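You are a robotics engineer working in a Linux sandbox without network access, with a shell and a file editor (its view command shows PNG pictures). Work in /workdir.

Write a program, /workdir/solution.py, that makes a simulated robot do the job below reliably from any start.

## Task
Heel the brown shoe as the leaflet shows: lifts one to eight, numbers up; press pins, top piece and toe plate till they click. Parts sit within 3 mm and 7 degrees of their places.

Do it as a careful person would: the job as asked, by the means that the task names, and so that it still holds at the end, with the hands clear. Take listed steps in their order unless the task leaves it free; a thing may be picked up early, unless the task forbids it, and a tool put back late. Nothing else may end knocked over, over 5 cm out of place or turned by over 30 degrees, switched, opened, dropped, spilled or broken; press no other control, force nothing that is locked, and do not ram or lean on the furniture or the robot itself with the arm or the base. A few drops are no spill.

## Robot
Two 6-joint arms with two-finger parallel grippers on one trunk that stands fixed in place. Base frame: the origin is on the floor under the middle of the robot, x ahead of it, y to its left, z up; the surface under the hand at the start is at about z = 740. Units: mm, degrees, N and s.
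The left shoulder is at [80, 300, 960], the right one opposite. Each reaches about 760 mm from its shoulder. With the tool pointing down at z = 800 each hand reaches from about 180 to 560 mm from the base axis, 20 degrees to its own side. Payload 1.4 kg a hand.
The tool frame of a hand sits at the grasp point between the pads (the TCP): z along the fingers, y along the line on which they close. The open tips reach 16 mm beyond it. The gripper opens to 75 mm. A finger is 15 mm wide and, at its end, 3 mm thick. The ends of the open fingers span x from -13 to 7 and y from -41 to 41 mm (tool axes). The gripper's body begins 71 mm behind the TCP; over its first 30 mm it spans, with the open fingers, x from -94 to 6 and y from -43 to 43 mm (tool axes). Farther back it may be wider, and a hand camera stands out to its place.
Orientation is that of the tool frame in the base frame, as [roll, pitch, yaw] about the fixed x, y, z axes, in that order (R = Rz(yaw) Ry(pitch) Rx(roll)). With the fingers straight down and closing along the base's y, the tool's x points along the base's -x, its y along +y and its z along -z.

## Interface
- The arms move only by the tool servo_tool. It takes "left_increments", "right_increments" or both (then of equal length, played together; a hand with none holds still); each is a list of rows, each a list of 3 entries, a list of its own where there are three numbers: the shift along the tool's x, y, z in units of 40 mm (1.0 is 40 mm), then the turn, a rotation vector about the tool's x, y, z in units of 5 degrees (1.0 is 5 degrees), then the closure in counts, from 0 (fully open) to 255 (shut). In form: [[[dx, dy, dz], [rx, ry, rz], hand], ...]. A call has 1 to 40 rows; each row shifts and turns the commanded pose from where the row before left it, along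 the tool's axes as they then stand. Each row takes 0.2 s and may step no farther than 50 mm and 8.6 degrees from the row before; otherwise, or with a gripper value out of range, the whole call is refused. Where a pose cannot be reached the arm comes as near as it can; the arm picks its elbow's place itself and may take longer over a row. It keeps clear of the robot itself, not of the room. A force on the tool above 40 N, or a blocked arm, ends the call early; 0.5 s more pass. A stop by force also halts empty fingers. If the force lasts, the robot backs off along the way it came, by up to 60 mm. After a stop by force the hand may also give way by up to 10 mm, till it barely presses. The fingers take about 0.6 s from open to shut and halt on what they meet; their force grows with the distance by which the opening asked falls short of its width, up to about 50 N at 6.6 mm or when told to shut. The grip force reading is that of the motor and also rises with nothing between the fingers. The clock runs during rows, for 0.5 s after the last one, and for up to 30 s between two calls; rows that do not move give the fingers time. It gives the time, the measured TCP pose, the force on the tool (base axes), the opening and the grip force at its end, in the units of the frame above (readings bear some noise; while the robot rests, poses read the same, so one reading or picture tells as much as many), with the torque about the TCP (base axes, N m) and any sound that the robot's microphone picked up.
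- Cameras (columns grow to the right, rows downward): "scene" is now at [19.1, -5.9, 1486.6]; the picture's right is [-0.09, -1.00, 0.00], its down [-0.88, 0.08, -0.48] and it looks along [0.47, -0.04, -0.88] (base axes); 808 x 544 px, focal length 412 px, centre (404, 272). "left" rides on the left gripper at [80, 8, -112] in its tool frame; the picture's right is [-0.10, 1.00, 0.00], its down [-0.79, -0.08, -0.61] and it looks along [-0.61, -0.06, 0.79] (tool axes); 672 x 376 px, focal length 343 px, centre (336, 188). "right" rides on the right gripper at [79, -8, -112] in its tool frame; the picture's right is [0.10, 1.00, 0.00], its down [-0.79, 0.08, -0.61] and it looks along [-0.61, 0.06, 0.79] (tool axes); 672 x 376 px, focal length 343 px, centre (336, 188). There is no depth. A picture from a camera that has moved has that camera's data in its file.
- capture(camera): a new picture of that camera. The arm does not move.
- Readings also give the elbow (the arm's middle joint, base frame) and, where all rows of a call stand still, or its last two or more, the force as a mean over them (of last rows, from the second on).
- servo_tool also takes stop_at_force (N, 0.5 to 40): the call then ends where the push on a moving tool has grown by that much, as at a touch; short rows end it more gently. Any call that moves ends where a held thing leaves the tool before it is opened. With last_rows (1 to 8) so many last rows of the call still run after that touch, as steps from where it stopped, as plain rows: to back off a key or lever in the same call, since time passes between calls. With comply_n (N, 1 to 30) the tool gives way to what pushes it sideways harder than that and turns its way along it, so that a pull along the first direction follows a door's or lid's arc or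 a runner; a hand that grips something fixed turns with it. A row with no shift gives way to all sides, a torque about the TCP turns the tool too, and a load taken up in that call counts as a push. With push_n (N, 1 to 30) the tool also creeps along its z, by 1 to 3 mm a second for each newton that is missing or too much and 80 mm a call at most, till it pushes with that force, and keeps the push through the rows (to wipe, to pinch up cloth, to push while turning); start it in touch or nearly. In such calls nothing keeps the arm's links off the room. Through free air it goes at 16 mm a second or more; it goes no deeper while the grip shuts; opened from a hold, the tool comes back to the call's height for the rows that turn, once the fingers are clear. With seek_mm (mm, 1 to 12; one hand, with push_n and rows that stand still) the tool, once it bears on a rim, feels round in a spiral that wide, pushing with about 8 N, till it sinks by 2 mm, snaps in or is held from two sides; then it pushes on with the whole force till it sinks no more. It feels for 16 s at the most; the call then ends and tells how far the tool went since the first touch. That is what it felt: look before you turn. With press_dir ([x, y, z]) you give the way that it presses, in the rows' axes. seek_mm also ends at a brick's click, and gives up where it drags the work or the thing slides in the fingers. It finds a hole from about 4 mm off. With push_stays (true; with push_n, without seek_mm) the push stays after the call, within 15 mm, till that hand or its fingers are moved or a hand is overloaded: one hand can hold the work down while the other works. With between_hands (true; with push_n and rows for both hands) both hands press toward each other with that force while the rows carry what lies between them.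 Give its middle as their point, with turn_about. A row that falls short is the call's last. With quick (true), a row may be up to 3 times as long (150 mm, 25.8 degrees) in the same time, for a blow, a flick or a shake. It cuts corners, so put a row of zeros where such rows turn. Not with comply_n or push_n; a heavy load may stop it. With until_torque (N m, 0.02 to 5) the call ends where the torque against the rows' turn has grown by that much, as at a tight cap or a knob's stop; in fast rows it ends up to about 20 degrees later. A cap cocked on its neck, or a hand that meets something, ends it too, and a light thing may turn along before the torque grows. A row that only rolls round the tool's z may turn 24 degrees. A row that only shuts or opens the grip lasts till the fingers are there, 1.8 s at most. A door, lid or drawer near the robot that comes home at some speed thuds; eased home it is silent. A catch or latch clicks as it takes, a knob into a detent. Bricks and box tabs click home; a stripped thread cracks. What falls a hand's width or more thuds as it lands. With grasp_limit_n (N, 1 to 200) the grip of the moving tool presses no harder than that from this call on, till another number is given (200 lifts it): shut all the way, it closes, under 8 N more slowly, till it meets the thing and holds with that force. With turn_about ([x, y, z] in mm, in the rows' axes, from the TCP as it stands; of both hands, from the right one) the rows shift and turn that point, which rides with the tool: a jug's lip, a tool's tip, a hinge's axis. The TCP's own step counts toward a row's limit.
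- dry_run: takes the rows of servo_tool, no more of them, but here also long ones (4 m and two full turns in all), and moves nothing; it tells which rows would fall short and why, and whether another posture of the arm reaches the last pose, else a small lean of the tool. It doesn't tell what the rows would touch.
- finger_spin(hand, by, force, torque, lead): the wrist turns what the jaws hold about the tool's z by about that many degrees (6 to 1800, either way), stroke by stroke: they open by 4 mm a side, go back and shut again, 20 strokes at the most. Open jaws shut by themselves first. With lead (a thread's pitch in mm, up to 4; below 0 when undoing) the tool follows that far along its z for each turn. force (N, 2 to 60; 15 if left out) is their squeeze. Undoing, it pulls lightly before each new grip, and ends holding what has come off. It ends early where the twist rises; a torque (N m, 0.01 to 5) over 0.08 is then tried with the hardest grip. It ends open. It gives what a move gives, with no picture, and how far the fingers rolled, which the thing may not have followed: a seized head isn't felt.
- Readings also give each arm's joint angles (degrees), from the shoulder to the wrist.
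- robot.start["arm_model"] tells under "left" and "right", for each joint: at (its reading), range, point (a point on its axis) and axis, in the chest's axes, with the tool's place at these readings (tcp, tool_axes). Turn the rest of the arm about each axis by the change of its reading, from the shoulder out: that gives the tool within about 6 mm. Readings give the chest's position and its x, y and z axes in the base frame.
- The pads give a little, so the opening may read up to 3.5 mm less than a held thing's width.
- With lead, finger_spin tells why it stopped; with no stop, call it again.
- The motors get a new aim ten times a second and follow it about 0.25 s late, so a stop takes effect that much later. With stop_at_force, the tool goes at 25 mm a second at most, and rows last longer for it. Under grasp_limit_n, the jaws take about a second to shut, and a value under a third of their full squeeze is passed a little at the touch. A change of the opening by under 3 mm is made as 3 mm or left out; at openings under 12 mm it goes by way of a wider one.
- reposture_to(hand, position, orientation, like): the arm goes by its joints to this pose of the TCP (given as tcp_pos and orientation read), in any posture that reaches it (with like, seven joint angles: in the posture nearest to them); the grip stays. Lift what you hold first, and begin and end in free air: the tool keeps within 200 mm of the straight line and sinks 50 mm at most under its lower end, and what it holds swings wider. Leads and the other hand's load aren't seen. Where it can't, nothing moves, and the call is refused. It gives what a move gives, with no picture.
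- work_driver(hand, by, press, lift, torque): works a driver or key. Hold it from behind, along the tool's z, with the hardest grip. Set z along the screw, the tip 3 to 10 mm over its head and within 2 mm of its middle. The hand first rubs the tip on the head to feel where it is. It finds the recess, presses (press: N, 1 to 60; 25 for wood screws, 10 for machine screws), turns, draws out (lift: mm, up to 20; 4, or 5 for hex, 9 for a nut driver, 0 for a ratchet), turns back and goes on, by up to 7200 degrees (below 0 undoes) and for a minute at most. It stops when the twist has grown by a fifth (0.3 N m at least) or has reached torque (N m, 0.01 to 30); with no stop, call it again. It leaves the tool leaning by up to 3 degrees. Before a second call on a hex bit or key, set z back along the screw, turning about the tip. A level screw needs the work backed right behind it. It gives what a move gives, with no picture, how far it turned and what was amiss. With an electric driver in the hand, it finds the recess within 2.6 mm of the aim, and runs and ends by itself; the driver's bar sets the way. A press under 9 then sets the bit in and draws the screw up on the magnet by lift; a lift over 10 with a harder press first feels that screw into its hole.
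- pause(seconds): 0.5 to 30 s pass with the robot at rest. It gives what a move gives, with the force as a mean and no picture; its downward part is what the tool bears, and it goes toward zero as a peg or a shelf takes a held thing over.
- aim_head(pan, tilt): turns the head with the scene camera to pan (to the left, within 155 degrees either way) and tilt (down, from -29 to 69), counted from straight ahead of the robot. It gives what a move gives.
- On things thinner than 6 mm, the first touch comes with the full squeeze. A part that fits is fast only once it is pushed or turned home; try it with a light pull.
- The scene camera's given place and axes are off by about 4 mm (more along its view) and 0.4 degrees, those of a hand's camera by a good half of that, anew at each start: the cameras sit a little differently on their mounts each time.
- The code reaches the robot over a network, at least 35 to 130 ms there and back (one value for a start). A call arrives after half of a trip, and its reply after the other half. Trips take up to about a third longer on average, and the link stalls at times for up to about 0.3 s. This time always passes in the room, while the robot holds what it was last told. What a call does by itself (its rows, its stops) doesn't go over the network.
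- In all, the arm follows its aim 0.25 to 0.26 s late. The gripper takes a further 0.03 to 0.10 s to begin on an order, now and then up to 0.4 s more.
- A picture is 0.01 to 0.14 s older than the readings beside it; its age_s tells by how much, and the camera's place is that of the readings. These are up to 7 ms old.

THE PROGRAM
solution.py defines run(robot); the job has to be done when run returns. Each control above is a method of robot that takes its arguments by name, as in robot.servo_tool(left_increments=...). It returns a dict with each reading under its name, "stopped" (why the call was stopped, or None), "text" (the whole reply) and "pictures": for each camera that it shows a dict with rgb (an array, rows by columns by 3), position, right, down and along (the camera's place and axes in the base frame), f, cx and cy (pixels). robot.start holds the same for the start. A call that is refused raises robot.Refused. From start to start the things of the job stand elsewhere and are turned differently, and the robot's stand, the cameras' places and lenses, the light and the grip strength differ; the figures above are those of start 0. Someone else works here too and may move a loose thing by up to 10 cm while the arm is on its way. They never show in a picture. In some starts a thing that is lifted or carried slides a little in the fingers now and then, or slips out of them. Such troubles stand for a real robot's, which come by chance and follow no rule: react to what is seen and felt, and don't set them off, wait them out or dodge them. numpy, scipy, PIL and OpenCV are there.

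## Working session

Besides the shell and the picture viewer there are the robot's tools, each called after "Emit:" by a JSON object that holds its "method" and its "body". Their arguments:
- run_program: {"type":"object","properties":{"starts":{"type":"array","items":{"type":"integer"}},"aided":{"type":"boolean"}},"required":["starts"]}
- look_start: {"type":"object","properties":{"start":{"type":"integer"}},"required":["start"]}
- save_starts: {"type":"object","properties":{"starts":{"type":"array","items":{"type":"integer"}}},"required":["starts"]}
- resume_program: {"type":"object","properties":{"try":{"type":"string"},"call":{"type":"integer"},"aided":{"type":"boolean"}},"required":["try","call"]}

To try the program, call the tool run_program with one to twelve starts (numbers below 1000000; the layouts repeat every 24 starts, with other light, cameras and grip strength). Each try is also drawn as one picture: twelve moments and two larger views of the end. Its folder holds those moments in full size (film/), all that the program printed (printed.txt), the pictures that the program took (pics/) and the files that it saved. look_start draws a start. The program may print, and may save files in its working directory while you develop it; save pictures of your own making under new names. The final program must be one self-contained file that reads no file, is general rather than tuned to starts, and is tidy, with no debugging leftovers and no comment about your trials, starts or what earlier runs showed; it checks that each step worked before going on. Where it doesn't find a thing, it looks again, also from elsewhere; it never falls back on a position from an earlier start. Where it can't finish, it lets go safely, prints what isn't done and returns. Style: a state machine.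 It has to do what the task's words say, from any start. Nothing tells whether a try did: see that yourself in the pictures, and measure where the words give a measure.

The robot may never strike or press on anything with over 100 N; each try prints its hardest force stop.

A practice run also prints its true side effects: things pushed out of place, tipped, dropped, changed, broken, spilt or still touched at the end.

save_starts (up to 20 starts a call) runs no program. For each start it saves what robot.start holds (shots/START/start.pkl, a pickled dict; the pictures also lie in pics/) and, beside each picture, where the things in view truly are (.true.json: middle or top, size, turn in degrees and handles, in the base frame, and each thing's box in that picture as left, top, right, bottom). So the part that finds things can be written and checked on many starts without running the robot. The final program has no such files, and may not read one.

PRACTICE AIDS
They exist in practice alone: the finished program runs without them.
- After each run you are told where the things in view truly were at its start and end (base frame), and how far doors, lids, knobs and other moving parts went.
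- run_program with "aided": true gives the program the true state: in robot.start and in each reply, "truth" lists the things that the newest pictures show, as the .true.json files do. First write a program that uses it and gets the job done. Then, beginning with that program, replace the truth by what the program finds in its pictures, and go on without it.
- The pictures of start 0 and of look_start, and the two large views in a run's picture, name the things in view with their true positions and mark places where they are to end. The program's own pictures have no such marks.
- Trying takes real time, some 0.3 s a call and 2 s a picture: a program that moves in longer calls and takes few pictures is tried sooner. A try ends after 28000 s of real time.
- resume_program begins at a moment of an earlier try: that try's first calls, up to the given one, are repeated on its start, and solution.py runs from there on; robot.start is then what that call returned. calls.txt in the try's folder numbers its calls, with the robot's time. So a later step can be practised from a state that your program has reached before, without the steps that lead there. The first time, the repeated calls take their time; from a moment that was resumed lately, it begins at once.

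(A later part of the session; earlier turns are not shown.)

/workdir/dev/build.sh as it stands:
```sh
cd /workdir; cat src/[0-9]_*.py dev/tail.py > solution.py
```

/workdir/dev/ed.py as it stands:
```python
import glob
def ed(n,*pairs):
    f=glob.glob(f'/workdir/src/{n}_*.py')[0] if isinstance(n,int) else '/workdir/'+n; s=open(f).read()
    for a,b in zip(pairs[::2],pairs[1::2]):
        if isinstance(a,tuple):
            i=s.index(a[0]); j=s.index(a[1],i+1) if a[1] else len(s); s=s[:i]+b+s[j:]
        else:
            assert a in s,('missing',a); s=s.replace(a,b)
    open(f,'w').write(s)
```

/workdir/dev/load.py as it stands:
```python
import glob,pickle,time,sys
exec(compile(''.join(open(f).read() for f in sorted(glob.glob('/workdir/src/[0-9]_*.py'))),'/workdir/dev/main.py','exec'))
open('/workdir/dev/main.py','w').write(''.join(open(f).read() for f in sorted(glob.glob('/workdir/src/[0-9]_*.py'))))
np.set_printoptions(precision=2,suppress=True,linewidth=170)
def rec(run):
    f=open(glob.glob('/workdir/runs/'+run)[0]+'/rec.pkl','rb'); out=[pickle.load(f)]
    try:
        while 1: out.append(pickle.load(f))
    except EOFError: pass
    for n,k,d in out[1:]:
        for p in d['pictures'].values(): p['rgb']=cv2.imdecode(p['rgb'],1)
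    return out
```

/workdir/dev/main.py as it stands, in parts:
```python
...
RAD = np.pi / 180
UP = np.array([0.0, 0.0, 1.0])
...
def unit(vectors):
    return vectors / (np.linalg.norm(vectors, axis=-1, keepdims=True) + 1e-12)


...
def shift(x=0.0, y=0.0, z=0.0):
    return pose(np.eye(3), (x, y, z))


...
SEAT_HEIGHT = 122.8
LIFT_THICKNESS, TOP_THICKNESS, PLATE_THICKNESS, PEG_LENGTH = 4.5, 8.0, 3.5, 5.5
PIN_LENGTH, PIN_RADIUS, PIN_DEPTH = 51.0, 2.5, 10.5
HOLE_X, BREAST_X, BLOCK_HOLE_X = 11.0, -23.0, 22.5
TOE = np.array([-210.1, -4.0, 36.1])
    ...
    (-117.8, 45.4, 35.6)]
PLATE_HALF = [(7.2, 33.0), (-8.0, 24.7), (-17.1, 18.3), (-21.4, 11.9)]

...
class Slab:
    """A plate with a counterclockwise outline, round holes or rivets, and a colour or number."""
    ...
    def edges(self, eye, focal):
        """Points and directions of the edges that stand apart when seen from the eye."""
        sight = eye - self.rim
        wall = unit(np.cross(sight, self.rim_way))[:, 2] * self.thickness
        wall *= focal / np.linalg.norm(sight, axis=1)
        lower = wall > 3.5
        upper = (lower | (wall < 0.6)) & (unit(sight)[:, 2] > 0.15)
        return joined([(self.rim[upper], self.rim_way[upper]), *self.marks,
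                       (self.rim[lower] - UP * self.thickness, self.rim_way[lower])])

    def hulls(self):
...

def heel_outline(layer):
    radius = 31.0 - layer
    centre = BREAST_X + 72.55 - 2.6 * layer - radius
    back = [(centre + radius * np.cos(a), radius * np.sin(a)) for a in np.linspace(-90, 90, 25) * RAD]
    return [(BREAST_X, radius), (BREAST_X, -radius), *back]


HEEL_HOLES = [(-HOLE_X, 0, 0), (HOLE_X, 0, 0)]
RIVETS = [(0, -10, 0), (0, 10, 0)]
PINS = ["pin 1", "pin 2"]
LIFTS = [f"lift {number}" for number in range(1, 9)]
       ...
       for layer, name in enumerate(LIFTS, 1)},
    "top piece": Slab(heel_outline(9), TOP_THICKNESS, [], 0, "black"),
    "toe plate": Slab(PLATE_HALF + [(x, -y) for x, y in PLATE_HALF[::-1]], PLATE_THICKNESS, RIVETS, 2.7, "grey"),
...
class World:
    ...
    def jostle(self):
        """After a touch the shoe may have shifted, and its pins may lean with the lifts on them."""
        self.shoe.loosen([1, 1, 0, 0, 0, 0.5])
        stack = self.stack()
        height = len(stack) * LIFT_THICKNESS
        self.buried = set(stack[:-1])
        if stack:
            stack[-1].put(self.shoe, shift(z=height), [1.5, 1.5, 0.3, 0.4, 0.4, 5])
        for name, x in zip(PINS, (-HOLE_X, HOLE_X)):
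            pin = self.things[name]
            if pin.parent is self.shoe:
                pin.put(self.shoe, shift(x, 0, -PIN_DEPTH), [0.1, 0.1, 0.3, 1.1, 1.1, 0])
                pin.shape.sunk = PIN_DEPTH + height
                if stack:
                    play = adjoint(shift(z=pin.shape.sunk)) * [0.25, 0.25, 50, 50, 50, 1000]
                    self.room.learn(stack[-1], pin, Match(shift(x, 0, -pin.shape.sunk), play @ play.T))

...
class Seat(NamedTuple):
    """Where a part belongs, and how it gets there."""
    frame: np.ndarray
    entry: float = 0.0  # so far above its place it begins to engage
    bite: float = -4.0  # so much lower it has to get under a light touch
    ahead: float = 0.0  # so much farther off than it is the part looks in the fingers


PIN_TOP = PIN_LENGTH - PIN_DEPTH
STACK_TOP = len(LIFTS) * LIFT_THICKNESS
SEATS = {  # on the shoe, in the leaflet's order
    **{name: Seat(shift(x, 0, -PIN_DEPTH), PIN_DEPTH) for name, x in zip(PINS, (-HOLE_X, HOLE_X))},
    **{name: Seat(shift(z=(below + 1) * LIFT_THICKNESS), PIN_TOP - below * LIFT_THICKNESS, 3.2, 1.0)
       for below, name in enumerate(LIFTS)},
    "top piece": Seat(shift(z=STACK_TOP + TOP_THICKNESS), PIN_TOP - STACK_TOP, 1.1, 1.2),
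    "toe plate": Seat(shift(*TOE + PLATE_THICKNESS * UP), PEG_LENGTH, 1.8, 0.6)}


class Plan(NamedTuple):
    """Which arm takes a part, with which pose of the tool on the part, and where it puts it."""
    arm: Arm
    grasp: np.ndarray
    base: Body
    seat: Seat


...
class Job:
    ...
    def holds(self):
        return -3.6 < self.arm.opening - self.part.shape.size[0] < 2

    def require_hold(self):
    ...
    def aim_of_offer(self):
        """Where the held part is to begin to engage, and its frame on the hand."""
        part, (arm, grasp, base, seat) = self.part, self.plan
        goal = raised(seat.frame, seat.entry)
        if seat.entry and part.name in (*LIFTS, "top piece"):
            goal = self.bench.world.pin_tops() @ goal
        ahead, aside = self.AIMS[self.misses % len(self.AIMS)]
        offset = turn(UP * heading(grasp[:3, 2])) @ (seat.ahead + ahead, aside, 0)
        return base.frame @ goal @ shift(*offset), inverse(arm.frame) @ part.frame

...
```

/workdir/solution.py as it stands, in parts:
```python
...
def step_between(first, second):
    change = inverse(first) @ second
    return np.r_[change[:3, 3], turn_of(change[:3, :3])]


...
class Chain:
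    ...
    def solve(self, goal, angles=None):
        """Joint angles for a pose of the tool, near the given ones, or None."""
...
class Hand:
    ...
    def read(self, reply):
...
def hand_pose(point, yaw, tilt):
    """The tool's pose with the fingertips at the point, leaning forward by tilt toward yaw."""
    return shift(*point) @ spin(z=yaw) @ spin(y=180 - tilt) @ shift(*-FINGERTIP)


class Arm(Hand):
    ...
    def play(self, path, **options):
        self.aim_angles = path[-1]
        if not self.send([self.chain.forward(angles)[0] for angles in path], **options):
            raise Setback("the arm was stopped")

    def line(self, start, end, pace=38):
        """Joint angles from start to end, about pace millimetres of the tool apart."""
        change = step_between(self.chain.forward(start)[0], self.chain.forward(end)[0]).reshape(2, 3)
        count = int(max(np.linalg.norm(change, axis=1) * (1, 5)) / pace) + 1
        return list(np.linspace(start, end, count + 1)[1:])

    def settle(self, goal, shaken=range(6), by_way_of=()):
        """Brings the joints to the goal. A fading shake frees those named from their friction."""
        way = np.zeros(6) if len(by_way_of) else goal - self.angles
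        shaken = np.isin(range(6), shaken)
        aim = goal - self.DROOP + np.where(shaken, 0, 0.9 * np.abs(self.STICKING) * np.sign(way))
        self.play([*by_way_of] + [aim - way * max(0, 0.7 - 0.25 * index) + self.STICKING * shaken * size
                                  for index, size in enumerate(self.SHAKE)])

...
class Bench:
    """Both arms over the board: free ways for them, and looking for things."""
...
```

```bash
cd /workdir; cat dev/mock.py dev/resume.py dev/res.py; ls; ls tries | tail -40
```

```text
"""A crude stand-in for the robot: catches Python errors and planning failures before a real try."""
import sys,os,runpy
from load import *
class Mock:
    class Refused(Exception): pass
    def __init__(s,st,fault=None):
        S=pickle.load(open(f'/workdir/shots/{st}/start.pkl','rb')); s.S=S; s.fault=fault
        B={0:(455,-45),1:(405,55),2:(505,55),3:(505,5),4:(505,-45),6:(455,55),10:(455,-95),11:(455,105),12:(455,5),19:(505,-95)}[st]
        at=lambda x,y,z:shift(x+B[0]-455,y+B[1]+45,z)@spin(z=90)
        s.T={'shoe':at(500.2,16,871.8),'block':at(345,-87.5,764.8),'top piece':at(345,28,765.5),'toe plate':at(345,-190,761.6),'pin 1':at(345,-110,749),'pin 2':at(345,-65,749)}
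        for k,(x,y) in enumerate([(540,270),(425,-315),(425,165),(540,-420),(540,165),(425,270),(425,-420),(540,-315)],1): s.T[f'lift {k}']=at(x,y+23,762)
        s.H={k:Hand(Filter(),S,k) for k in('left','right')}; s.cmd={k:h.reading for k,h in s.H.items()}; s.pose=dict(s.cmd); s.open={k:75. for k in s.H}; s.held={k:None for k in s.H}; s.F={k:np.zeros(3) for k in s.H}
        s.t=0; s.n=0; s.np=0; s.done=set(); s.text=''; s.start={**S,**s.reply(),'pictures':{k:s.shot(k) for k in s.H}}
    def reply(s):
        d=dict(clock=s.t,stopped=None,text='',**({'heard':s.text} if s.text else {})); s.text=''
        from scipy.spatial.transform import Rotation as Rot
        for k,T in s.pose.items(): d.update({k+'_tcp_pos':T[:3,3],k+'_orientation':Rot.from_matrix(T[:3,:3]).as_euler('xyz',True),k+'_joint angles':np.insert(s.H[k].chain.solve(T),2,0),k+'_opening':s.open[k],k+'_force':s.F[k]})
        return d
    def pause(s,seconds): s.t+=seconds; return s.reply()
    def floor(s,p,name=None):
        l=carry(inverse(s.T['shoe']),p); n=sum(k in s.done for k in LIFTS)
        if name in PINS and abs(abs(l[0])-11)<2 and abs(l[1])<2: return 861.3
        if -22<l[0]<26 and abs(l[1])<22: return 871.8+4.5*n+7.5*('top piece' in s.done)
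        if -60<l[0]<52 and abs(l[1])<33: return 871.8
        if -233<l[0]<-100 and abs(l[1])<40: return 907.9+3.5*('toe plate' in s.done)
        l=carry(inverse(s.T['block']),p)
        return 764.8 if name not in PINS and abs(l[0])<42 and abs(l[1])<15 else 749
    def sunk(s,k,T):
        d=max(s.floor(p)-p[2]+3.8 for p in carry(T,np.vstack(both_fingers([FINGERTIP],s.open[k]))))
        if s.held[k]:
            n,L=s.held[k]; p=(T@L)[:3,3]; d=max(d,s.floor(p,n)-p[2]+getattr(SHAPES[n],'thickness',0))
        return d
    def drop(s,k):
        n=s.held[k][0]; s.held[k]=None; T=s.T[n]
        if n in PINS and T[2,2]<0: T=T@shift(z=51)@spin(x=180)
        z=s.floor(T[:3,3],n)
        if n in PINS and (T[2,3]>z+12 or lean_of(T)>20): s.T[n]=shift(T[0,3],T[1,3],751.5)@spin(z=heading(T[:3,2]))@spin(y=90); return
        T=levelled(T); T[2,3]=z+getattr(SHAPES[n],'thickness',0); s.T[n]=T
        if z>800: s.done.add(n)
    def servo_tool(s,**kw):
        s.n+=1; s.t+=.5
        for k in s.H:
            for d,r,g in kw.get(k+'_increments',[]):
                assert np.linalg.norm(d)<=1.25 and np.linalg.norm(r)<=1.72
                s.t+=.2; s.cmd[k]=s.cmd[k]@step(np.r_[np.array(d)*40,np.array(r)*5]); ch=s.H[k].chain; q=ch.solve(s.cmd[k])
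                if q is None or (q<ch.limits[:,0]).any() or (q>ch.limits[:,1]).any(): print('MOCK unreachable',s.n,q)
            if k+'_increments' not in kw: continue
            q0=ch.solve(s.pose[k]); e=q+Arm.DROOP-q0
            if len(kw[k+'_increments'])<9: e=np.sign(e)*np.maximum(abs(e)-abs(Arm.STICKING)*.9,0)
            deep=s.sunk(k,ch.forward(q0+e)[0])
            if s.sunk(k,s.pose[k])>-4: deep=s.sunk(k,s.pose[k])+s.pose[k][2,3]-ch.forward(q0+e)[0][2,3]
            s.F[k]=UP*max(0,deep)*.3
            if deep>0 and s.sunk(k,s.pose[k])>-9: s.pose[k]=raised(s.pose[k],s.sunk(k,s.pose[k]))
            else: s.pose[k]=raised(ch.forward(q0+e)[0],max(deep,0))
            if deep>40: s.text='snap'
            o=75*(1-g/255); T=s.pose[k]
            if s.held[k]: s.T[s.held[k][0]]=T@s.held[k][1]
            if s.held[k] and o>s.open[k]: s.drop(k)
            if not s.held[k]:
                was=s.open[k]; s.open[k]=o
                for n,O in s.T.items():
                    c=carry(inverse(T)@O,SHAPES[n].corners); l=carry(inverse(O)@T,FINGERTIP); C=SHAPES[n].corners
                    if n not in('shoe','block') and (l>C.min(0)-2).all() and (l<C.max(0)+2).all() and o<np.ptp(c[:,1])<was: s.held[k]=n,inverse(T)@O; s.open[k]=np.ptp(c[:,1])-.5; s.done.discard(n)
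            if s.fault: s.fault(s,k)
        return s.reply()
    def capture(s,camera): s.np+=1; return dict(pictures={camera:s.shot(camera)},stopped=None,text='')
    def shot(s,k):
        C=s.pose[k]@s.H[k].camera.local; V=inverse(C); im=np.full((752,1344,3),(140,125,95),np.uint8)
        def poly(T,P,col,hull=False):
            P=carry(V@T,P)
            if (P[:,2]<10).any(): P=P[P[:,2]>10]
            if len(P)<3: return
            u=((P[:,:2]/P[:,2:]*686.2+(671.5,375.5))*16).astype(np.int32); cv2.fillPoly(im,[cv2.convexHull(u) if hull else u],tuple(map(float,col)),8,4)
        for n,T in sorted(s.T.items(),key=lambda e:e[1][2,3]+(51*e[1][2,2] if e[0] in PINS else 0)):
            S=SHAPES[n]
            if n in PINS: poly(T,S.edges(inverse(V@T)[:3,3],343)[0],(105,95,90),True); continue
            col=np.array({'tan, drilled':(185,145,85),'black':(30,30,33),'grey':(130,130,135)}.get(S.face) or((130,65,40),(215,180,120))[S.face%2])
            poly(T,S.outline-UP*S.thickness,col*.6); poly(T,S.outline,col)
            for m,_ in S.marks: poly(T,m,(50,35,20))
            if n in LIFTS:
                for y,x in zip(*np.nonzero(NUMERALS[S.face-1])):
                    for c in NUMERAL_Y: poly(T,np.array([(.4,.4,0),(.4,-.4,0),(-.4,-.4,0),(-.4,.4,0)])+(5.5-x,y-7.5+c,0),((235,)*3,(50,40,30))[S.face%2])
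        for f in both_fingers([FINGER_LINES[1][1],FINGER_LINES[0][1],FINGER_LINES[0][0],*FINGER_LINES[2][:2],FINGER_LINES[3][1],(7,0,-70),(7,24,-70)],s.open[k]): poly(s.pose[k],f,(45,45,48))
        return dict(rgb=cv2.resize(im,(672,376),interpolation=cv2.INTER_AREA),f=343.1,cx=336,cy=188,position=C[:3,3],right=C[:3,0],down=C[:3,1],along=C[:3,2])
def go(st,fault=None):
    d=f'/tmp/mock{st}'; os.system(f'rm -rf {d}; mkdir -p {d}'); os.chdir(d); M=Mock(st,fault); t=time.time()
    runpy.run_path('/workdir/solution.py')['run'](M); print('mock',st,'done',len(M.done),'calls',M.n,'pics',M.np,'sim %.0f real %.0f'%(M.t,time.time()-t))
if __name__=='__main__':
    for a in sys.argv[1:]: go(int(a))
import sys,pickle,glob,zlib,base64,os
def states(run):
    f=open(glob.glob('/workdir/runs/'+run)[0]+'/states.pkl','rb')
    try:
        while 1: yield pickle.load(f)
    except EOFError: pass
if __name__=='__main__':
    # resume.py [exp.py] run:call[:state] ...
    os.system('sh /workdir/dev/build.sh'); out={}; o=open('/workdir/solution.py','a')
    for a in sys.argv[1:]:
        if a.endswith('.py'): o.write('\n'+open(a).read()); continue
        run,call,*st=a.split(':')
        c,tag,b=[s for s in states(run) if s[0]==int(call) and s[1]!='picture' and (not st or s[1]==st[0])][0]
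        clock=float(open('/workdir/runs/%s/calls.txt'%run).read().split('\n%d '%c)[1].split()[0])
        from d1 import aims
        A={k:a.tolist() for i,k,h,a,d,kw in aims(run) if i<=c} if run<'015' else {}
        out[clock]=(A,tag,base64.b64encode(zlib.compress(b)),c); print(run,c,tag,clock)
    o.write('\n_RESUME=%r\n'%out)
import sys,glob,re
for d in sorted(glob.glob('/workdir/runs/'+sys.argv[1]+'*')):
    s=''; last=None; xx={}
    for l in open(d+'/log.txt'):
        m=re.search(r'RES (\w+) (\w+) (\w+)',l)
        if m:
            n=m[2][0].upper()+m[3][0]
            if n!=last: s+=' '+n+':'; last=n
            s+={'ON':'+','MISS':'-','NOCLICK':'n'}[m[1]]
        m=re.search(r'\[(\d+) .*XX (.*)',l)
        if m: s+='X'; xx.setdefault(m[2][:60],[]).append(m[1])
        if "'thud" in l: s+='(thud)'
        if "'pop" in l: s+='(pop)'
        if 'Traceback' in l: s+=' CRASH'
    print(d.split('_start')[-1],re.sub(r' \w\w:\+(?= |$)','',s),'|',l.split()[-1],'|','; '.join('%s @%s'%(k,','.join(v[:4])) for k,v in xx.items()))
dev
pics
runs
shots
solution.py
src
start0
vls: cannot access 'tries': No such file or directory
```

```bash
cd /workdir; cat dev/load.py; cat dev/exp1.py | head -30; grep -h -B1 -A0 "opening" runs/021_start24/log.txt | grep opening | cut -c1-60 | tr '\n' ' '; grep -h "opening" runs/021_start*/log.txt | awk '$4<8{print $4}' | sort -n | tr '\n' ' '; grep -n "XX" runs/021_start34/log.txt | head -3; grep -h "!!" runs/021_start25/log.txt | grep -v snap | head -5 | cut -c1-400
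```

```text
import glob,pickle,time,sys
exec(compile(''.join(open(f).read() for f in sorted(glob.glob('/workdir/src/[0-9]_*.py'))),'/workdir/dev/main.py','exec'))
open('/workdir/dev/main.py','w').write(''.join(open(f).read() for f in sorted(glob.glob('/workdir/src/[0-9]_*.py'))))
np.set_printoptions(precision=2,suppress=True,linewidth=170)
def rec(run):
    f=open(glob.glob('/workdir/runs/'+run)[0]+'/rec.pkl','rb'); out=[pickle.load(f)]
    try:
        while 1: out.append(pickle.load(f))
    except EOFError: pass
    for n,k,d in out[1:]:
        for p in d['pictures'].values(): p['rgb']=cv2.imdecode(p['rgb'],1)
    return out
def scour(self, ahead, aside, strokes):
    frame, slopes = self.estimate()
    axes=pose(turn(UP*(heading(frame[:3,1])-90)), carry(frame, FINGERTIP))
    motion = (adjoint(inverse(axes)) @ slopes[:, self.offsets])[:3]
    ways=np.zeros((6,3)); ways[[1,3,4]]=np.linalg.inv(motion[:,[1,3,4]]); start=self.aim_angles; s=''
    for k in range(strokes):
        goal=start+ways@(ahead*(k+1)/strokes, aside*(-1)**k*(k<strokes-1),0)
        self.play([(self.aim_angles+goal)/2,goal]); s+=' %.1f,%.1f,%.1f |'%tuple(_where(self)[:3])
    say('scour',s)
def dip(self,height):
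    lever = 7 * self.levers(self.angles)[1]
    aim=self.angles-self.DROOP; move=height/lever+np.sign(height/lever)*self.STICKING[1]
    self.play([aim+self.SHOULDER*move*s for s in (.5,.75,1)]); say('dip',height,_where(self),self.force,'lead',self.aim_angles-self.angles)
def experiment(s):
    global _where
    bench, part, (arm, _, base, seat) = s.bench, s.part, s.plan; L8=bench.things['lift 8']
    _where=lambda a:step_between(levelled(L8.frame)@shift(z=8),part.frame)
    def look(tag):
        L8.loosen([.7,.7,0,0,0,1.5]); bench.expect(arm,L8); say(tag,_where(arm),'L8',step_between(base.frame,L8.frame)[[0,1,5]],_true(L8)['centre'],_true(L8)['yaw'],_true(part)['centre'])
    for k,off in enumerate([(0,-1.2),(0,-0.2),(0,-2.2),(1,-1.2),(-1,-1.2)]):
        def aim(): return levelled(L8.frame)@shift(*off,12.5), inverse(arm.frame) @ part.frame
        if k==0:
            goal, spot = aim()
            bench.travel(arm, raised(goal, 22) @ inverse(spot), exactly=True)
        look('look0')
        try: h=s.line_up(aim,[part,base],[.4,.5,4,2.5,1.5,1],7)
        except Setback: say('no rest'); h=_where(arm)[2]-4.5
        dip(arm,-h-6); look('touch')
        arm.bear(6); arm.bear(2); look('borne')
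        arm.swing(10)
[26 37] opening 3.6 [53 74] opening 3.6 [84 120] opening 69.0 [109 157] opening 66.3 [144 212] opening 63.6 [162 239] opening 61.2 [184 275] opening 58.5 [202 303] opening 56.0 [224 338] opening 53.4 [243 367] opening 50.9 [264 400] opening 45.8 [441 635] opening 46.0 [637 902] opening 46.0 [822 1149] opening 46.0 [1050 1465] opening 30.0 3.4 3.4 3.4 3.4 3.4 3.4 3.4 3.5 3.5 3.5 3.5 3.5 3.5 3.6 3.6 3.6 3.6 3.6 3.6 3.6 3.7 3.7 3.7 3.8 400:[250 390] XX pick top piece the top piece is out of reach
[113 179] !! servo_tool {'right hand out of reach, approached as far as the arm can': "row 14 (row 14: the arm would meet the robot's body; short by 7.0 mm and 0.0 degrees)"}
[118 184] !! servo_tool {'right hand out of reach, approached as far as the arm can': "row 3 (row 3: the arm would meet the robot's body; short by 12.0 mm and 0.0 degrees)"}
[135 217] !! servo_tool {'right hand out of reach, approached as far as the arm can': "row 12 (row 12: the arm would meet the robot's body; short by 16.0 mm and 2.0 degrees)"}
[139 222] !! servo_tool {'right hand out of reach, approached as far as the arm can': "row 1 (row 1: the arm would meet the robot's body; short by 15.0 mm and 2.0 degrees)"}
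[156 254] !! servo_tool {'right hand out of reach, approached as far as the arm can': "row 15 (row 15: the arm would meet the robot's body; short by 7.0 mm and 1.0 degrees)"}
```

```bash
cd /workdir; mkdir -p bak; cp -r src bak/src_021; python dev/res.py 021; cd dev; cat > /tmp/e.py <<'EOF'
import sys; sys.path.insert(0,'/workdir/dev')
from ed import ed
ed(2,'''LIFT_THICKNESS, TOP_THICKNESS, PLATE_THICKNESS, PEG_LENGTH = 4.5, 8.0, 3.5, 5.5
''','''LIFT_THICKNESS, TOP_THICKNESS, PLATE_THICKNESS = 4.2, 7.5, 3.5
LIFT_PITCH, SOCKET_DEPTH, PEG_LENGTH = 4.5, 3.0, 5.5
''',
'''PLATE_HALF = [(7.2, 33.0), (-8.0, 24.7), (-17.1, 18.3), (-21.4, 11.9)]''',
'''PLATE_HALF = [(7.1, 32.7), (-8.0, 24.45), (-17.0, 18.1), (-21.25, 11.8)]''',
'''        upper = (lower | (wall < 0.6)) & (unit(sight)[:, 2] > 0.15)
''','''        upper = (lower | (wall < 0.6)) & (unit(sight)[:, 2] > 0.15)
        if self.face == "black":  # only its silhouette shows
            lower, upper = wall > 0, wall <= 0
''',
('def heel_outline','HEEL_HOLES ='),'''def heel_outline(layer):
    radius, length = 30.8 - layer, 72.15 - 2.6 * layer
    centre = BREAST_X + length - radius
    back = [(centre + radius * np.cos(a), radius * np.sin(a)) for a in np.linspace(-90, 90, 25) * RAD]
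    return [(BREAST_X, radius), (BREAST_X, -radius), *back]


''',
'HOLE_X, BREAST_X, BLOCK_HOLE_X = 11.0, -23.0, 22.5','HOLE_X, BREAST_X, BLOCK_HOLE_X = 11.0, -22.8, 22.5',
'Slab(heel_outline(9), TOP','Slab(0.991 * np.array(heel_outline(9)), TOP')
ed(4,'len(stack) * LIFT_THICKNESS','len(stack) * LIFT_PITCH')
ed(7,'''    ahead: float = 0.0  # so much farther off than it is the part looks in the fingers
''','',
('STACK_TOP =','class Plan'),'''SEATS = {  # on the shoe, in the leaflet's order
    **{name: Seat(shift(x, 0, -PIN_DEPTH), PIN_DEPTH) for name, x in zip(PINS, (-HOLE_X, HOLE_X))},
    **{name: Seat(shift(z=(below + 1) * LIFT_PITCH), PIN_TOP - below * LIFT_PITCH, 3.2)
       for below, name in enumerate(LIFTS)},
    "top piece": Seat(shift(z=PIN_TOP - SOCKET_DEPTH + TOP_THICKNESS), SOCKET_DEPTH, 1.1),
    "toe plate": Seat(shift(*TOE + PLATE_THICKNESS * UP), PEG_LENGTH, 1.8)}


''',
'(seat.ahead + ahead, aside, 0)','(ahead, aside, 0)',
'''        return -3.6 < self.arm.opening - self.part.shape.size[0] < 2
''','''        width = self.part.shape.size[0]
        return max(width - 5, width / 3) < self.arm.opening < width + 2
''')
EOF
python /tmp/e.py; cat h2.py h6.py; for s in 24 26 27 28 30 35 43 46; do echo $s; grep "RES.*top" ../runs/021_start$s/log.txt | head -12| cut -c1-150; done
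```

```text
24  Tp:+n+n+n+nX+n+n+n+nX+n+n+n+nX+n+n+n+nX+n+n+n+nX+n+n+n+nX+n+n+n+nX+n+n+n++ | 4877 | push top piece the top piece does not click @343,424,527,620
25  L1:+XXXXXXXXX L3:+XXX L4:+X L5:--+XX L6:+XXXXXX L7:+XXXXXXX L8:-XX-+XXXXXXXXXX | 4408 | offer lift 2 the arm was stopped @113,118,135,139; pick lift 2 the arm was stopped @225; offer lift 4 the arm was stopped @307,312; pick lift 4 the arm was stopped @358; offer lift 5 the hand does not come to rest in its place @431; pick lift 6 the hand does not come to rest in its place @526; offer lift 6 the hand does not come to rest in its place @593; offer lift 7 the arm was stopped @653,658,708,714; put_back lift 7 the arm was stopped @718; pick lift 7 the arm was stopped @750; offer lift 8 the arm was stopped @815,820,841,847; pick lift 8 the arm was stopped @911,1016; offer lift 8 the hand does not come to rest in its place @1004; pick top piece the arm was stopped @1071,1078,1082,1089; offer top piece the hand does not come to rest in its place @1136,1168
26  Tp:++ | 1583 | 
27  Tp:+n++ | 1719 | 
28  L5:+X L8:+XXXXXXXXXX | 1288 | offer lift 6 the lift 6 is not where it was expected @227; pick top piece the top piece is not where it was expected @312,324,338,350; locate top piece the top piece is nowhere to be seen @466
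30  Tp:+n++ | 1559 | 
32  L1:+XXXXXXXXXX | 867 | offer lift 2 the arm was stopped @107,112,133,138; pick lift 2 the hand does not come to rest in its place @179,213,247,281
34  L2:-+ L8:+X | 707 | pick top piece the top piece is out of reach @250
35  Tp:+n++ | 1483 | 
36  L1:+XX | 463 | offer lift 2 the arm was stopped @125; locate lift 2 the lift 2 is nowhere to be seen @165
43  P2:+X L2:-+ Tp:++ | 1607 | pick lift 1 the lift 1 is not where it was expected @84
46  L4:--+ Tp:++ | 1226 | 
import sys,glob,re,numpy as np
for d in sorted(glob.glob('/workdir/runs/'+sys.argv[1]+'*')):
    st=None; R={}
    for l in open(d+'/log.txt'):
        m=re.search(r'== (\w+) (\w+ \w+)',l)
        if m: st,part=m.groups()
        if 'plan ' in l and ' to ' in l: arm=l.split()[5][0]; toshoe='to shoe' in l
        if st=='OFFER' and toshoe and 'est-true' in l:
            E={n.strip():np.array(v.split(),float) for n,v in re.findall(r'(lift \d|top piece|toe plate|pin \d|shoe)\[([^\]]*)\]',l)}
            ref=[v for n,v in E.items() if n!=part and n!='shoe' and (part!='toe plate')]
            if part in E and ref: R.setdefault((part,arm),[]).append(E[part]-np.mean(ref,0))
    print(d.split('start')[-1],' '.join('%s%s%s %.1f,%.1f'%(p[0].upper(),p[-1],a,*np.mean(v,0)[[0,2]]) for (p,a),v in R.items()))
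import sys,glob,re,numpy as np
np.set_printoptions(precision=1,suppress=True,linewidth=200)
R={}
for d in sorted(glob.glob('/workdir/runs/'+sys.argv[1]+'*')):
    for l in open(d+'/log.txt'):
        m=re.search(r'lined up \[([^\]]*)\]',l)
        if m: lu=np.array(m[1].split(),float)
        m=re.search(r'RES (\w+) (\w+) \w+ (\w) (\d+) try (\d+) swung \[([^\]]*)\] seen \[([^\]]*)\]',l)
        if m: R.setdefault((m[2],m[1]),[]).append(np.r_[np.array(m[6].split(),float),float(m[7].split()[2]),lu[:2],int(m[5]),int(d.split('start')[-1])])
for k,v in sorted(R.items()):
    v=np.array(v); print(k,len(v),'x y z rz seenz lux luy')
    if len(v)>9: print(np.percentile(v,[0,10,50,90,100],axis=0)[:,:7])
    else: print(v)
24
[35 53] RES ON pin 1 l 26 try 0 swung [-0.4  0.  -4.2  0.6] seen [-1.1 -0.6 -3.   0.5] tops 
[65 94] RES ON pin 2 l 22 try 0 swung [-0.5 -0.7 -4.  -0.6] seen [-1.3 -0.7 -3.4 -0.6] tops 
[96 138] RES ON lift 1 l 26 try 0 swung [-0.6 -0.8 -9.3 -0.2] seen [ 0.1 -2.4 -9.5  1.2] tops [-0.1 -1.4  0.1 -0.8]
[129 192] RES ON lift 2 r 34 try 0 swung [-0.4 -1.2 -5.6  0.1] seen [-0.2 -2.  -5.5  1.1] tops [ 0.2 -0.8  0.3 -0.5]
[150 221] RES ON lift 3 l 25 try 0 swung [-0.9 -0.1 -5.6 -0.2] seen [-0.1 -1.5 -5.5  0.1] tops [ 0.1 -0.9  0.2 -0.8]
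[172 258] RES ON lift 4 r 33 try 0 swung [-0.6  0.1 -8.2  0.3] seen [-1.1 -0.9 -8.1  0.2] tops [-0.5 -0.7 -0.2 -0.8]
[191 288] RES ON lift 5 l 25 try 0 swung [-0.3 -1.1 -7.9  0.1] seen [ 1.5 -2.4 -7.6  0.4] tops [ 1.4 -0.4  1.4 -0.3]
[212 320] RES ON lift 6 l 29 try 0 swung [-0.7  0.  -9.1 -0. ] seen [ 1.2 -1.4 -9.1 -0.7] tops [ 0.8 -0.7  0.8 -1. ]
[232 352] RES ON lift 7 r 32 try 0 swung [-0.1 -0.4 -9.9  0.3] seen [ 1.1 -1.7 -9.7 -0.4] tops [ 1.1 -0.4  1.2 -0.6]
[253 384] RES ON lift 8 r 33 try 0 swung [-0.8 -1.3 -6.5  0.1] seen [ 1.1 -2.6 -6.3 -0.5] tops [ 1.5 -0.6  1.6 -0.8]
[277 422] RES ON top piece l 31 try 0 swung [-1.4 -0.6 -3.5 -0.2] seen [-0.4 -2.8 -3.1 -1.5] tops [ 1.1 -1.   1.1 -1.4]
[286 432] RES NOCLICK top piece l 31 try 0 swung [-1.4 -0.6 -3.5 -0.2] seen [-0.5 -2.8 -3.4 -1.9] tops [ 1.1 -1.   1.1 -1.4]
26
[43 66] RES ON pin 1 l 25 try 0 swung [ 0.9  0.3 -4.1  0.9] seen [ 1.1  1.3 -3.4  0.9] tops 
[73 109] RES ON pin 2 l 25 try 0 swung [ 0.3  0.4 -3.1  0.5] seen [ 0.8  0.6 -2.7  0.4] tops 
[100 151] RES ON lift 1 l 26 try 0 swung [ 0.5 -0.8 -7.5 -0.2] seen [ 0.1 -1.3 -7.2 -1.4] tops [-0.  -0.2 -0.3 -0.6]
[141 217] RES ON lift 2 l 24 try 0 swung [ 1.  -0.9 -7.   0.2] seen [ 0.8 -0.5 -7.  -1.2] tops [ 0.2  0.4  0.1 -0. ]
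[162 250] RES ON lift 3 l 24 try 0 swung [-0.4 -0.5 -8.7  0. ] seen [ 0.7 -0.4 -8.5 -1.3] tops [0.6 0.9 0.9 0.4]
[203 319] RES ON lift 4 l 25 try 0 swung [ -0.5  -0.2 -10.2   0.1] seen [ 0.8  0.2 -9.7 -0.9] tops [0.6 1.1 0.7 0.8]
[227 358] RES ON lift 5 l 24 try 0 swung [ 0.7 -0.4 -9.   0.1] seen [ 0.2 -0.1 -8.8 -0.7] tops [0.3 0.5 0.5 0.2]
[250 396] RES ON lift 6 l 25 try 0 swung [-0.3 -0.1 -7.8 -0. ] seen [ 1.  -0.2 -7.6 -0.8] tops [0.4 0.7 0.5 0.4]
[294 468] RES ON lift 7 l 27 try 0 swung [ 1.2 -1.8 -7.1  0.3] seen [ 1.4 -1.6 -7.1 -0.3] tops [1.3 0.5 1.4 0.4]
[343 552] RES ON lift 8 l 27 try 0 swung [-0.1 -0.1 -6.9  0.1] seen [ 1.  -0.  -6.8 -0.2] tops [1.3 0.5 1.4 0.4]
[365 585] RES ON top piece l 23 try 0 swung [-0.6 -3.1 -3.6  0.1] seen [-0.6 -2.7 -3.4 -0.1] tops [1.1 0.4 1.1 0.3]
[376 597] == PRESS top piece 
27
[42 64] RES ON pin 1 l 30 try 0 swung [ 0.6  0.8 -3.5  1.1] seen [ 1.1  1.2 -2.9  1.2] tops 
[73 108] RES ON pin 2 l 30 try 0 swung [ 0.8 -0.1 -3.7  1.5] seen [ 1.3  1.  -3.1  1.5] tops 
[106 157] RES ON lift 1 l 29 try 0 swung [-0.9  0.  -6.9 -0.3] seen [-0.1 -1.6 -6.6  0.3] tops [ 0.  -0.8 -0.1 -0.6]
[148 224] RES ON lift 2 l 29 try 0 swung [-0.9 -0.3 -9.6 -0.2] seen [ 0.4 -1.2 -9.2  2.3] tops [ 0.2 -0.8  0.6  0.2]
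[170 259] RES ON lift 3 l 29 try 0 swung [-0.5 -0.4 -9.1  0. ] seen [ 0.5 -1.1 -8.7  1.6] tops [ 0.3 -0.2  0.2  0.4]
[211 328] RES ON lift 4 l 28 try 0 swung [  0.2   0.1 -13.5   0.2] seen [  0.6  -0.7 -13.4   1.7] tops [ 0.2 -0.8  0.3 -0.2]
[231 362] RES ON lift 5 l 30 try 0 swung [-0.2  0.2 -8.7 -0.2] seen [ 0.6 -0.7 -8.1  0.8] tops [0.3 0.3 0.3 0.6]
[256 402] RES ON lift 6 l 29 try 0 swung [-0.6 -0.3 -7.5 -0.2] seen [ 0.1 -1.  -7.1  0.4] tops [0.1 0.  0.2 0.2]
[298 469] RES ON lift 7 l 31 try 0 swung [  0.1  -0.1 -10.7  -0.2] seen [  1.   -0.3 -10.5   0.3] tops [0.6 0.3 0.8 0.5]
[341 540] RES ON lift 8 l 30 try 0 swung [ -0.8  -0.4 -10.2  -0.2] seen [ 0.8 -0.9 -9.9  0.3] tops [0.9 0.4 1.  0.6]
[368 582] RES ON top piece l 30 try 0 swung [ 0.  -2.8 -2.3 -0.2] seen [ 0.5 -2.4 -2.   0.4] tops [0.9 1.2 0.9 1.5]
[377 592] RES NOCLICK top piece l 30 try 0 swung [ 0.  -2.8 -2.3 -0.2] seen [ 0.3 -3.1 -1.7  0.1] tops [0.9 1.2 0.9 1.5]
28
[35 51] RES ON pin 1 l 33 try 0 swung [ 1.2  0.4 -3.8  0.3] seen [ 1.5  1.3 -3.2  0.2] tops 
[62 88] RES ON pin 2 l 33 try 0 swung [ 1.   0.3 -4.   0.7] seen [ 1.8  1.1 -3.1  0.8] tops 
[93 135] RES ON lift 1 l 38 try 0 swung [ 0.4  0.1 -9.9  0.1] seen [ 0.1 -1.2 -9.8 -0.3] tops [-0.2 -0.9 -0.4 -1.1]
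[133 197] RES ON lift 2 l 40 try 0 swung [ 0.2 -0.1 -7.5  0.2] seen [ 0.4 -1.5 -7.2  0. ] tops [-0.2 -0.5 -0.  -0.6]
[153 228] RES ON lift 3 l 38 try 0 swung [ 0.3 -0.2 -8.4  0.4] seen [ 0.  -1.  -8.   0.7] tops [-0.2 -0.4 -0.  -0.2]
[190 289] RES ON lift 4 l 40 try 0 swung [-0.7  0.3 -8.6  0.1] seen [ 0.6  1.1 -9.7 -0.9] tops [ 0.2 -0.3  0.3 -0.2]
[209 318] RES ON lift 5 l 38 try 0 swung [ 0.4 -0.1 -7.8  0.2] seen [ 0.5 -0.8 -7.3  1.8] tops [-0.1 -0.4  0.   0.3]
[237 363] RES ON lift 6 l 40 try 0 swung [-0.3 -0.8 -7.2 -0.2] seen [-0.4 -1.9 -7.   0.7] tops [-0.5 -0.2 -0.3  0.2]
[273 415] RES ON lift 7 r 42 try 0 swung [-0.5 -1.  -9.7  0.1] seen [ 0.1 -1.1 -9.5  0.4] tops [-0.1  0.1 -0.1  0.2]
[301 463] RES ON lift 8 r 41 try 0 swung [ 0.2 -1.  -5.1 -0.2] seen [ 0.2 -1.9 -4.8 -0. ] tops [-0.1 -0.3  0.  -0.3]
30
[34 50] RES ON pin 1 l 22 try 0 swung [-0.4 -0.1 -3.  -1.7] seen [-0.8 -0.6 -2.5 -1.8] tops 
[64 92] RES ON pin 2 l 20 try 0 swung [-1.  -0.  -3.9 -0.3] seen [-1.1 -0.7 -3.5 -0.3] tops 
[97 142] RES ON lift 1 l 21 try 0 swung [-0.1 -0.4 -9.7 -0.1] seen [ 0.3 -1.2 -9.5 -3.1] tops [ 0.4  0.1 -0.1 -1. ]
[139 209] RES ON lift 2 l 22 try 0 swung [ 1.  -1.1 -8.   0.3] seen [ 0.7 -0.6 -7.8 -0.7] tops [0.6 0.5 0.6 0.2]
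[159 240] RES ON lift 3 l 20 try 0 swung [ 0.1 -0.6 -7.9  0. ] seen [ 0.6 -0.5 -7.9 -0.4] tops [0.3 0.4 0.4 0.2]
[198 304] RES ON lift 4 l 19 try 0 swung [-0.3 -0.8 -8.  -0.1] seen [ 0.6 -1.4 -8.   0.1] tops [ 0.3 -0.4  0.4 -0.3]
[216 330] RES ON lift 5 l 21 try 0 swung [-0.1 -0.6 -7.8  0.2] seen [ 0.5 -1.4 -7.6  0.4] tops [ 0.3 -0.2  0.4 -0.1]
[243 373] RES ON lift 6 l 22 try 0 swung [ 0.3 -1.2 -7.7 -0.1] seen [ 0.4 -1.8 -7.5  0.8] tops [ 0.6 -0.6  0.5 -0.3]
[280 429] RES ON lift 7 l 21 try 0 swung [  0.5  -0.8 -10.5  -0. ] seen [  1.   -1.2 -10.7   0.4] tops [ 0.9 -0.5  1.1 -0.2]
[325 506] RES ON lift 8 l 20 try 0 swung [ 0.5 -1.7 -7.1  0.4] seen [ 1.3 -1.4 -7.   0.7] tops [ 1.2 -0.1  1.2  0.2]
[349 542] RES ON top piece l 20 try 0 swung [ 0.3 -1.7 -4.5  0.5] seen [ 1.2 -2.4 -4.2  1.1] tops [ 1.3 -0.7  1.3 -0.4]
[358 552] RES NOCLICK top piece l 20 try 0 swung [ 0.3 -1.7 -4.5  0.5] seen [-2.  -2.6 -3.7  0.9] tops [ 1.3 -0.7  1.3 -0.4]
35
[38 60] RES ON pin 1 l 21 try 0 swung [-0.5 -0.4 -3.9  2.4] seen [-0.8 -1.1 -3.3  2.4] tops 
[72 110] RES ON pin 2 l 21 try 0 swung [-0.8 -0.1 -4.   0.7] seen [-0.9 -1.  -3.5  0.7] tops 
[104 159] RES ON lift 1 l 21 try 0 swung [-0.  -0.5 -8.1 -0.2] seen [ 0.  -1.3 -8.  -0.8] tops [ 0.1 -0.4 -0.1 -0.6]
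[144 226] RES ON lift 2 l 21 try 0 swung [ 0.2 -0.5 -8.2 -0.1] seen [ 0.3 -0.4 -8.1 -0.3] tops [0.3 0.4 0.1 0.3]
[164 259] RES ON lift 3 l 21 try 0 swung [ 0.8 -0.3 -9.1 -0.2] seen [ 0.4  0.  -8.9  0.5] tops [-0.2  0.7  0.   0.9]
[200 319] RES ON lift 4 l 20 try 0 swung [-0.1 -0.9 -6.   0.1] seen [ 0.1 -1.  -5.7  0.8] tops [-0.1  0.1 -0.1  0.4]
[217 344] RES ON lift 5 l 20 try 0 swung [-1.  -0.3 -8.7  0.1] seen [-0.6 -0.4 -8.5  1.3] tops [-0.3  0.6 -0.2  1.1]
[237 376] RES ON lift 6 l 22 try 0 swung [-0.2 -0.4 -8.5  0.1] seen [-0.3 -0.6 -8.2  1.5] tops [-0.2  0.5 -0.3  0.9]
[273 434] RES ON lift 7 l 20 try 0 swung [ 0.1 -0.4 -7.4 -0.4] seen [-0.1 -0.2 -7.4  0.5] tops [-0.3  0.7 -0.4  1. ]
[309 491] RES ON lift 8 l 21 try 0 swung [-0.5 -0.6 -9.4 -0.2] seen [-0.1 -0.1 -9.4  0.2] tops [0.1 0.9 0.  0.9]
[327 519] RES ON top piece l 19 try 0 swung [ 0.5 -0.5 -3.8  0.2] seen [ 0.4  0.4 -3.3  0.3] tops [0.1 1.2 0.1 1.1]
[336 529] RES NOCLICK top piece l 20 try 0 swung [ 0.5 -0.5 -3.8  0.2] seen [-1.3 -2.4 -3.6  0.3] tops [0.1 1.2 0.1 1.1]
43
[36 55] RES ON pin 1 r 34 try 0 swung [-0.5  1.1 -4.2 -0.9] seen [-1.1  1.9 -3.3 -1. ] tops 
[64 96] RES ON pin 2 r 34 try 0 swung [-0.6  0.2 -2.6 -1.5] seen [-0.3  0.7 -2.  -1.7] tops 
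[125 198] RES ON lift 1 r 38 try 0 swung [-0.6 -0.1 -8.2 -0.2] seen [-0.2 -1.2 -7.7 -0.1] tops [ 0.1 -0.8  0.5 -0.7]
[145 233] RES MISS lift 2 r 38 try 0 swung [ 1.2 -3.6 -0.4 -0.5] seen [ 1.1 -6.2 -1.2 -0.1] tops [ 0.1 -1.   0.4 -1.4]
[154 245] RES ON lift 2 r 43 try 1 swung [-0.4 -0.9 -7.3  0.5] seen [-0.  -2.1 -7.   1.6] tops [ 0.8 -0.9  0.6 -0.5]
[200 326] RES ON lift 3 r 37 try 0 swung [-0.9 -0.8 -6.7 -0.2] seen [-0.4 -1.5 -6.6  1.2] tops [ 0.1 -0.9  0.2 -0.3]
[222 365] RES ON lift 4 r 39 try 0 swung [-0.4 -0.  -8.2 -0.2] seen [-0.8 -1.7 -7.8  0.7] tops [-0.9 -1.  -0.7 -0.6]
[265 442] RES ON lift 5 r 37 try 0 swung [-0.1  0.1 -8.8 -0.2] seen [-1.3 -0.3 -8.6  1.9] tops [-1.3 -0.3 -1.1  0.5]
[305 512] RES ON lift 6 r 36 try 0 swung [ -0.3   0.  -11.6   0. ] seen [ -0.8  -0.8 -11.2   0. ] tops [-0.5 -0.3 -0.4 -0.2]
[329 552] RES ON lift 7 r 38 try 0 swung [ 0.5  0.2 -9.4  0.3] seen [ 0.1 -1.  -9.   0.3] tops [-0.3  0.3 -0.2  0.4]
[351 591] RES ON lift 8 r 37 try 0 swung [-0.8 -0.5 -5.5 -0.5] seen [ 0.3 -1.1 -5.2 -0.6] tops [0.3 0.3 0.3 0.3]
[379 634] RES ON top piece r 38 try 0 swung [-0.3 -2.  -3.6  0. ] seen [-0.1 -2.9 -3.2 -0.3] tops [0.4 0.4 0.4 0.4]
46
[35 51] RES ON pin 1 r 21 try 0 swung [-0.8  0.9 -4.4 -0.9] seen [-1.2  1.7 -3.9 -0.8] tops 
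[73 106] RES ON pin 2 r 22 try 0 swung [-0.6  0.2 -4.   0.4] seen [-0.8  1.2 -3.   0.3] tops 
[101 147] RES ON lift 1 l 34 try 0 swung [-0.4 -0.7 -8.   0. ] seen [-0.2 -2.3 -7.8  0.6] tops [ 0.3 -0.7 -0.  -0.6]
[124 184] RES ON lift 2 r 26 try 0 swung [ 0.9  1.5 -9.7  0.5] seen [-0.1 -0.3 -9.5  0.4] tops [-0.2 -0.8  0.  -0.8]
[148 222] RES ON lift 3 l 32 try 0 swung [-0.7 -1.  -5.  -0.1] seen [-0.3 -1.6 -4.8  0.8] tops [-0.1 -0.   0.1  0.3]
[183 281] RES MISS lift 4 r 26 try 0 swung [ 0.7 -1.7 -1.2  0.2] seen [ 0.7 -2.7 -0.9 -0.1] tops [ 0.9 -0.6  0.7 -0.7]
[199 305] RES MISS lift 4 r 25 try 1 swung [ 2.3 -2.1 -1.7  0.2] seen [ 2.  -3.9 -0.8 -0.1] tops [ 1.  -0.2  1.  -0.2]
[212 323] RES ON lift 4 r 25 try 2 swung [ 0.1 -0.5 -6.3 -0.1] seen [ 0.9 -1.2 -6.1 -0.2] tops [ 0.6 -0.2  0.9 -0.2]
[236 362] RES ON lift 5 l 33 try 0 swung [ 0.2 -1.2 -8.2  0. ] seen [ 0.8 -2.1 -7.9 -0.1] tops [ 0.7 -0.4  0.9 -0.4]
[256 394] RES ON lift 6 l 34 try 0 swung [-0.1 -0.6 -7.7 -0.1] seen [ 1.3 -1.8 -7.4  0.2] tops [ 1.2 -0.6  1.3 -0.5]
[280 433] RES ON lift 7 r 27 try 0 swung [-0.3 -0.6 -9.7  0.1] seen [ 1.6 -1.1 -9.6 -0.4] tops [ 1.8 -0.1  2.  -0.3]
[302 471] RES ON lift 8 r 26 try 0 swung [ 1.3 -0.9 -4.6  0.3] seen [ 1.6 -1.8 -4.5 -0.6] tops [1.5 0.3 1.5 0.1]
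```

```bash
cd /workdir/dev; cat > /tmp/e.py <<'EOF'
import sys; sys.path.insert(0,'/workdir/dev')
from ed import ed
ed(2,('def heel_outline','HEEL_HOLES ='),'''def heel_outline(layer, inset):
    radius, breast = 31.0 - layer - inset, BREAST_X + inset
    centre = 18.55 - 1.6 * layer
    back = [(centre + radius * np.cos(a), radius * np.sin(a)) for a in np.linspace(-90, 90, 25) * RAD]
    return [(breast, radius), (breast, -radius), *back]


''','11.0, -22.8, 22.5','11.0, -23.0, 22.5','Slab(0.991 * np.array(heel_outline(9)), TOP','Slab(heel_outline(9, 0.4), TOP','heel_outline(layer), LIFT','heel_outline(layer, 0.2), LIFT')
EOF
python /tmp/e.py; cd ..; cat src/[0-9]_*.py > solution.py; cat >> solution.py <<'EOF'

def run(robot):
    from scipy.spatial.transform import Rotation as Rot
    np.set_printoptions(precision=2, suppress=True, linewidth=200)
    b=Bench(robot); a=b.arms[0]
    def st(tag,P):
        q=a.chain.solve(P); a.settle(q,by_way_of=a.line(a.angles,q)); print(tag,a.angles-q)
    A=hand_pose((400,250,930),0,15); B=hand_pose((330,150,900),0,15); C=hand_pose((480,200,940),0,25)
    for P in (A,B,C): st('fresh',P)
    for k in range(3):
        st('fresh',B)
        try: a.play(a.line(a.angles,a.chain.solve(hand_pose((255-8*k,100,900),0,20))))
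        except Setback as e: print('stopped')
        if k==0:
            for P in (B,A,C): st('after stop',P)
        G=shift(20,0,10)@a.reading
        try:
            r=robot.reposture_to(hand='left',position=G[:3,3].tolist(),orientation=Rot.from_matrix(G[:3,:3]).as_euler('xyz',True).tolist())
            a.read(r); print('reposture',step_between(G,a.reading),r['clock'],r['text'][:200])
            a.aim,a.aim_angles=G,a.chain.solve(G,a.angles)
        except robot.Refused as e: print('refused',e)
        for P in (B,A,C): st('after reposture',P)
EOF
```

```text
(no output)
```

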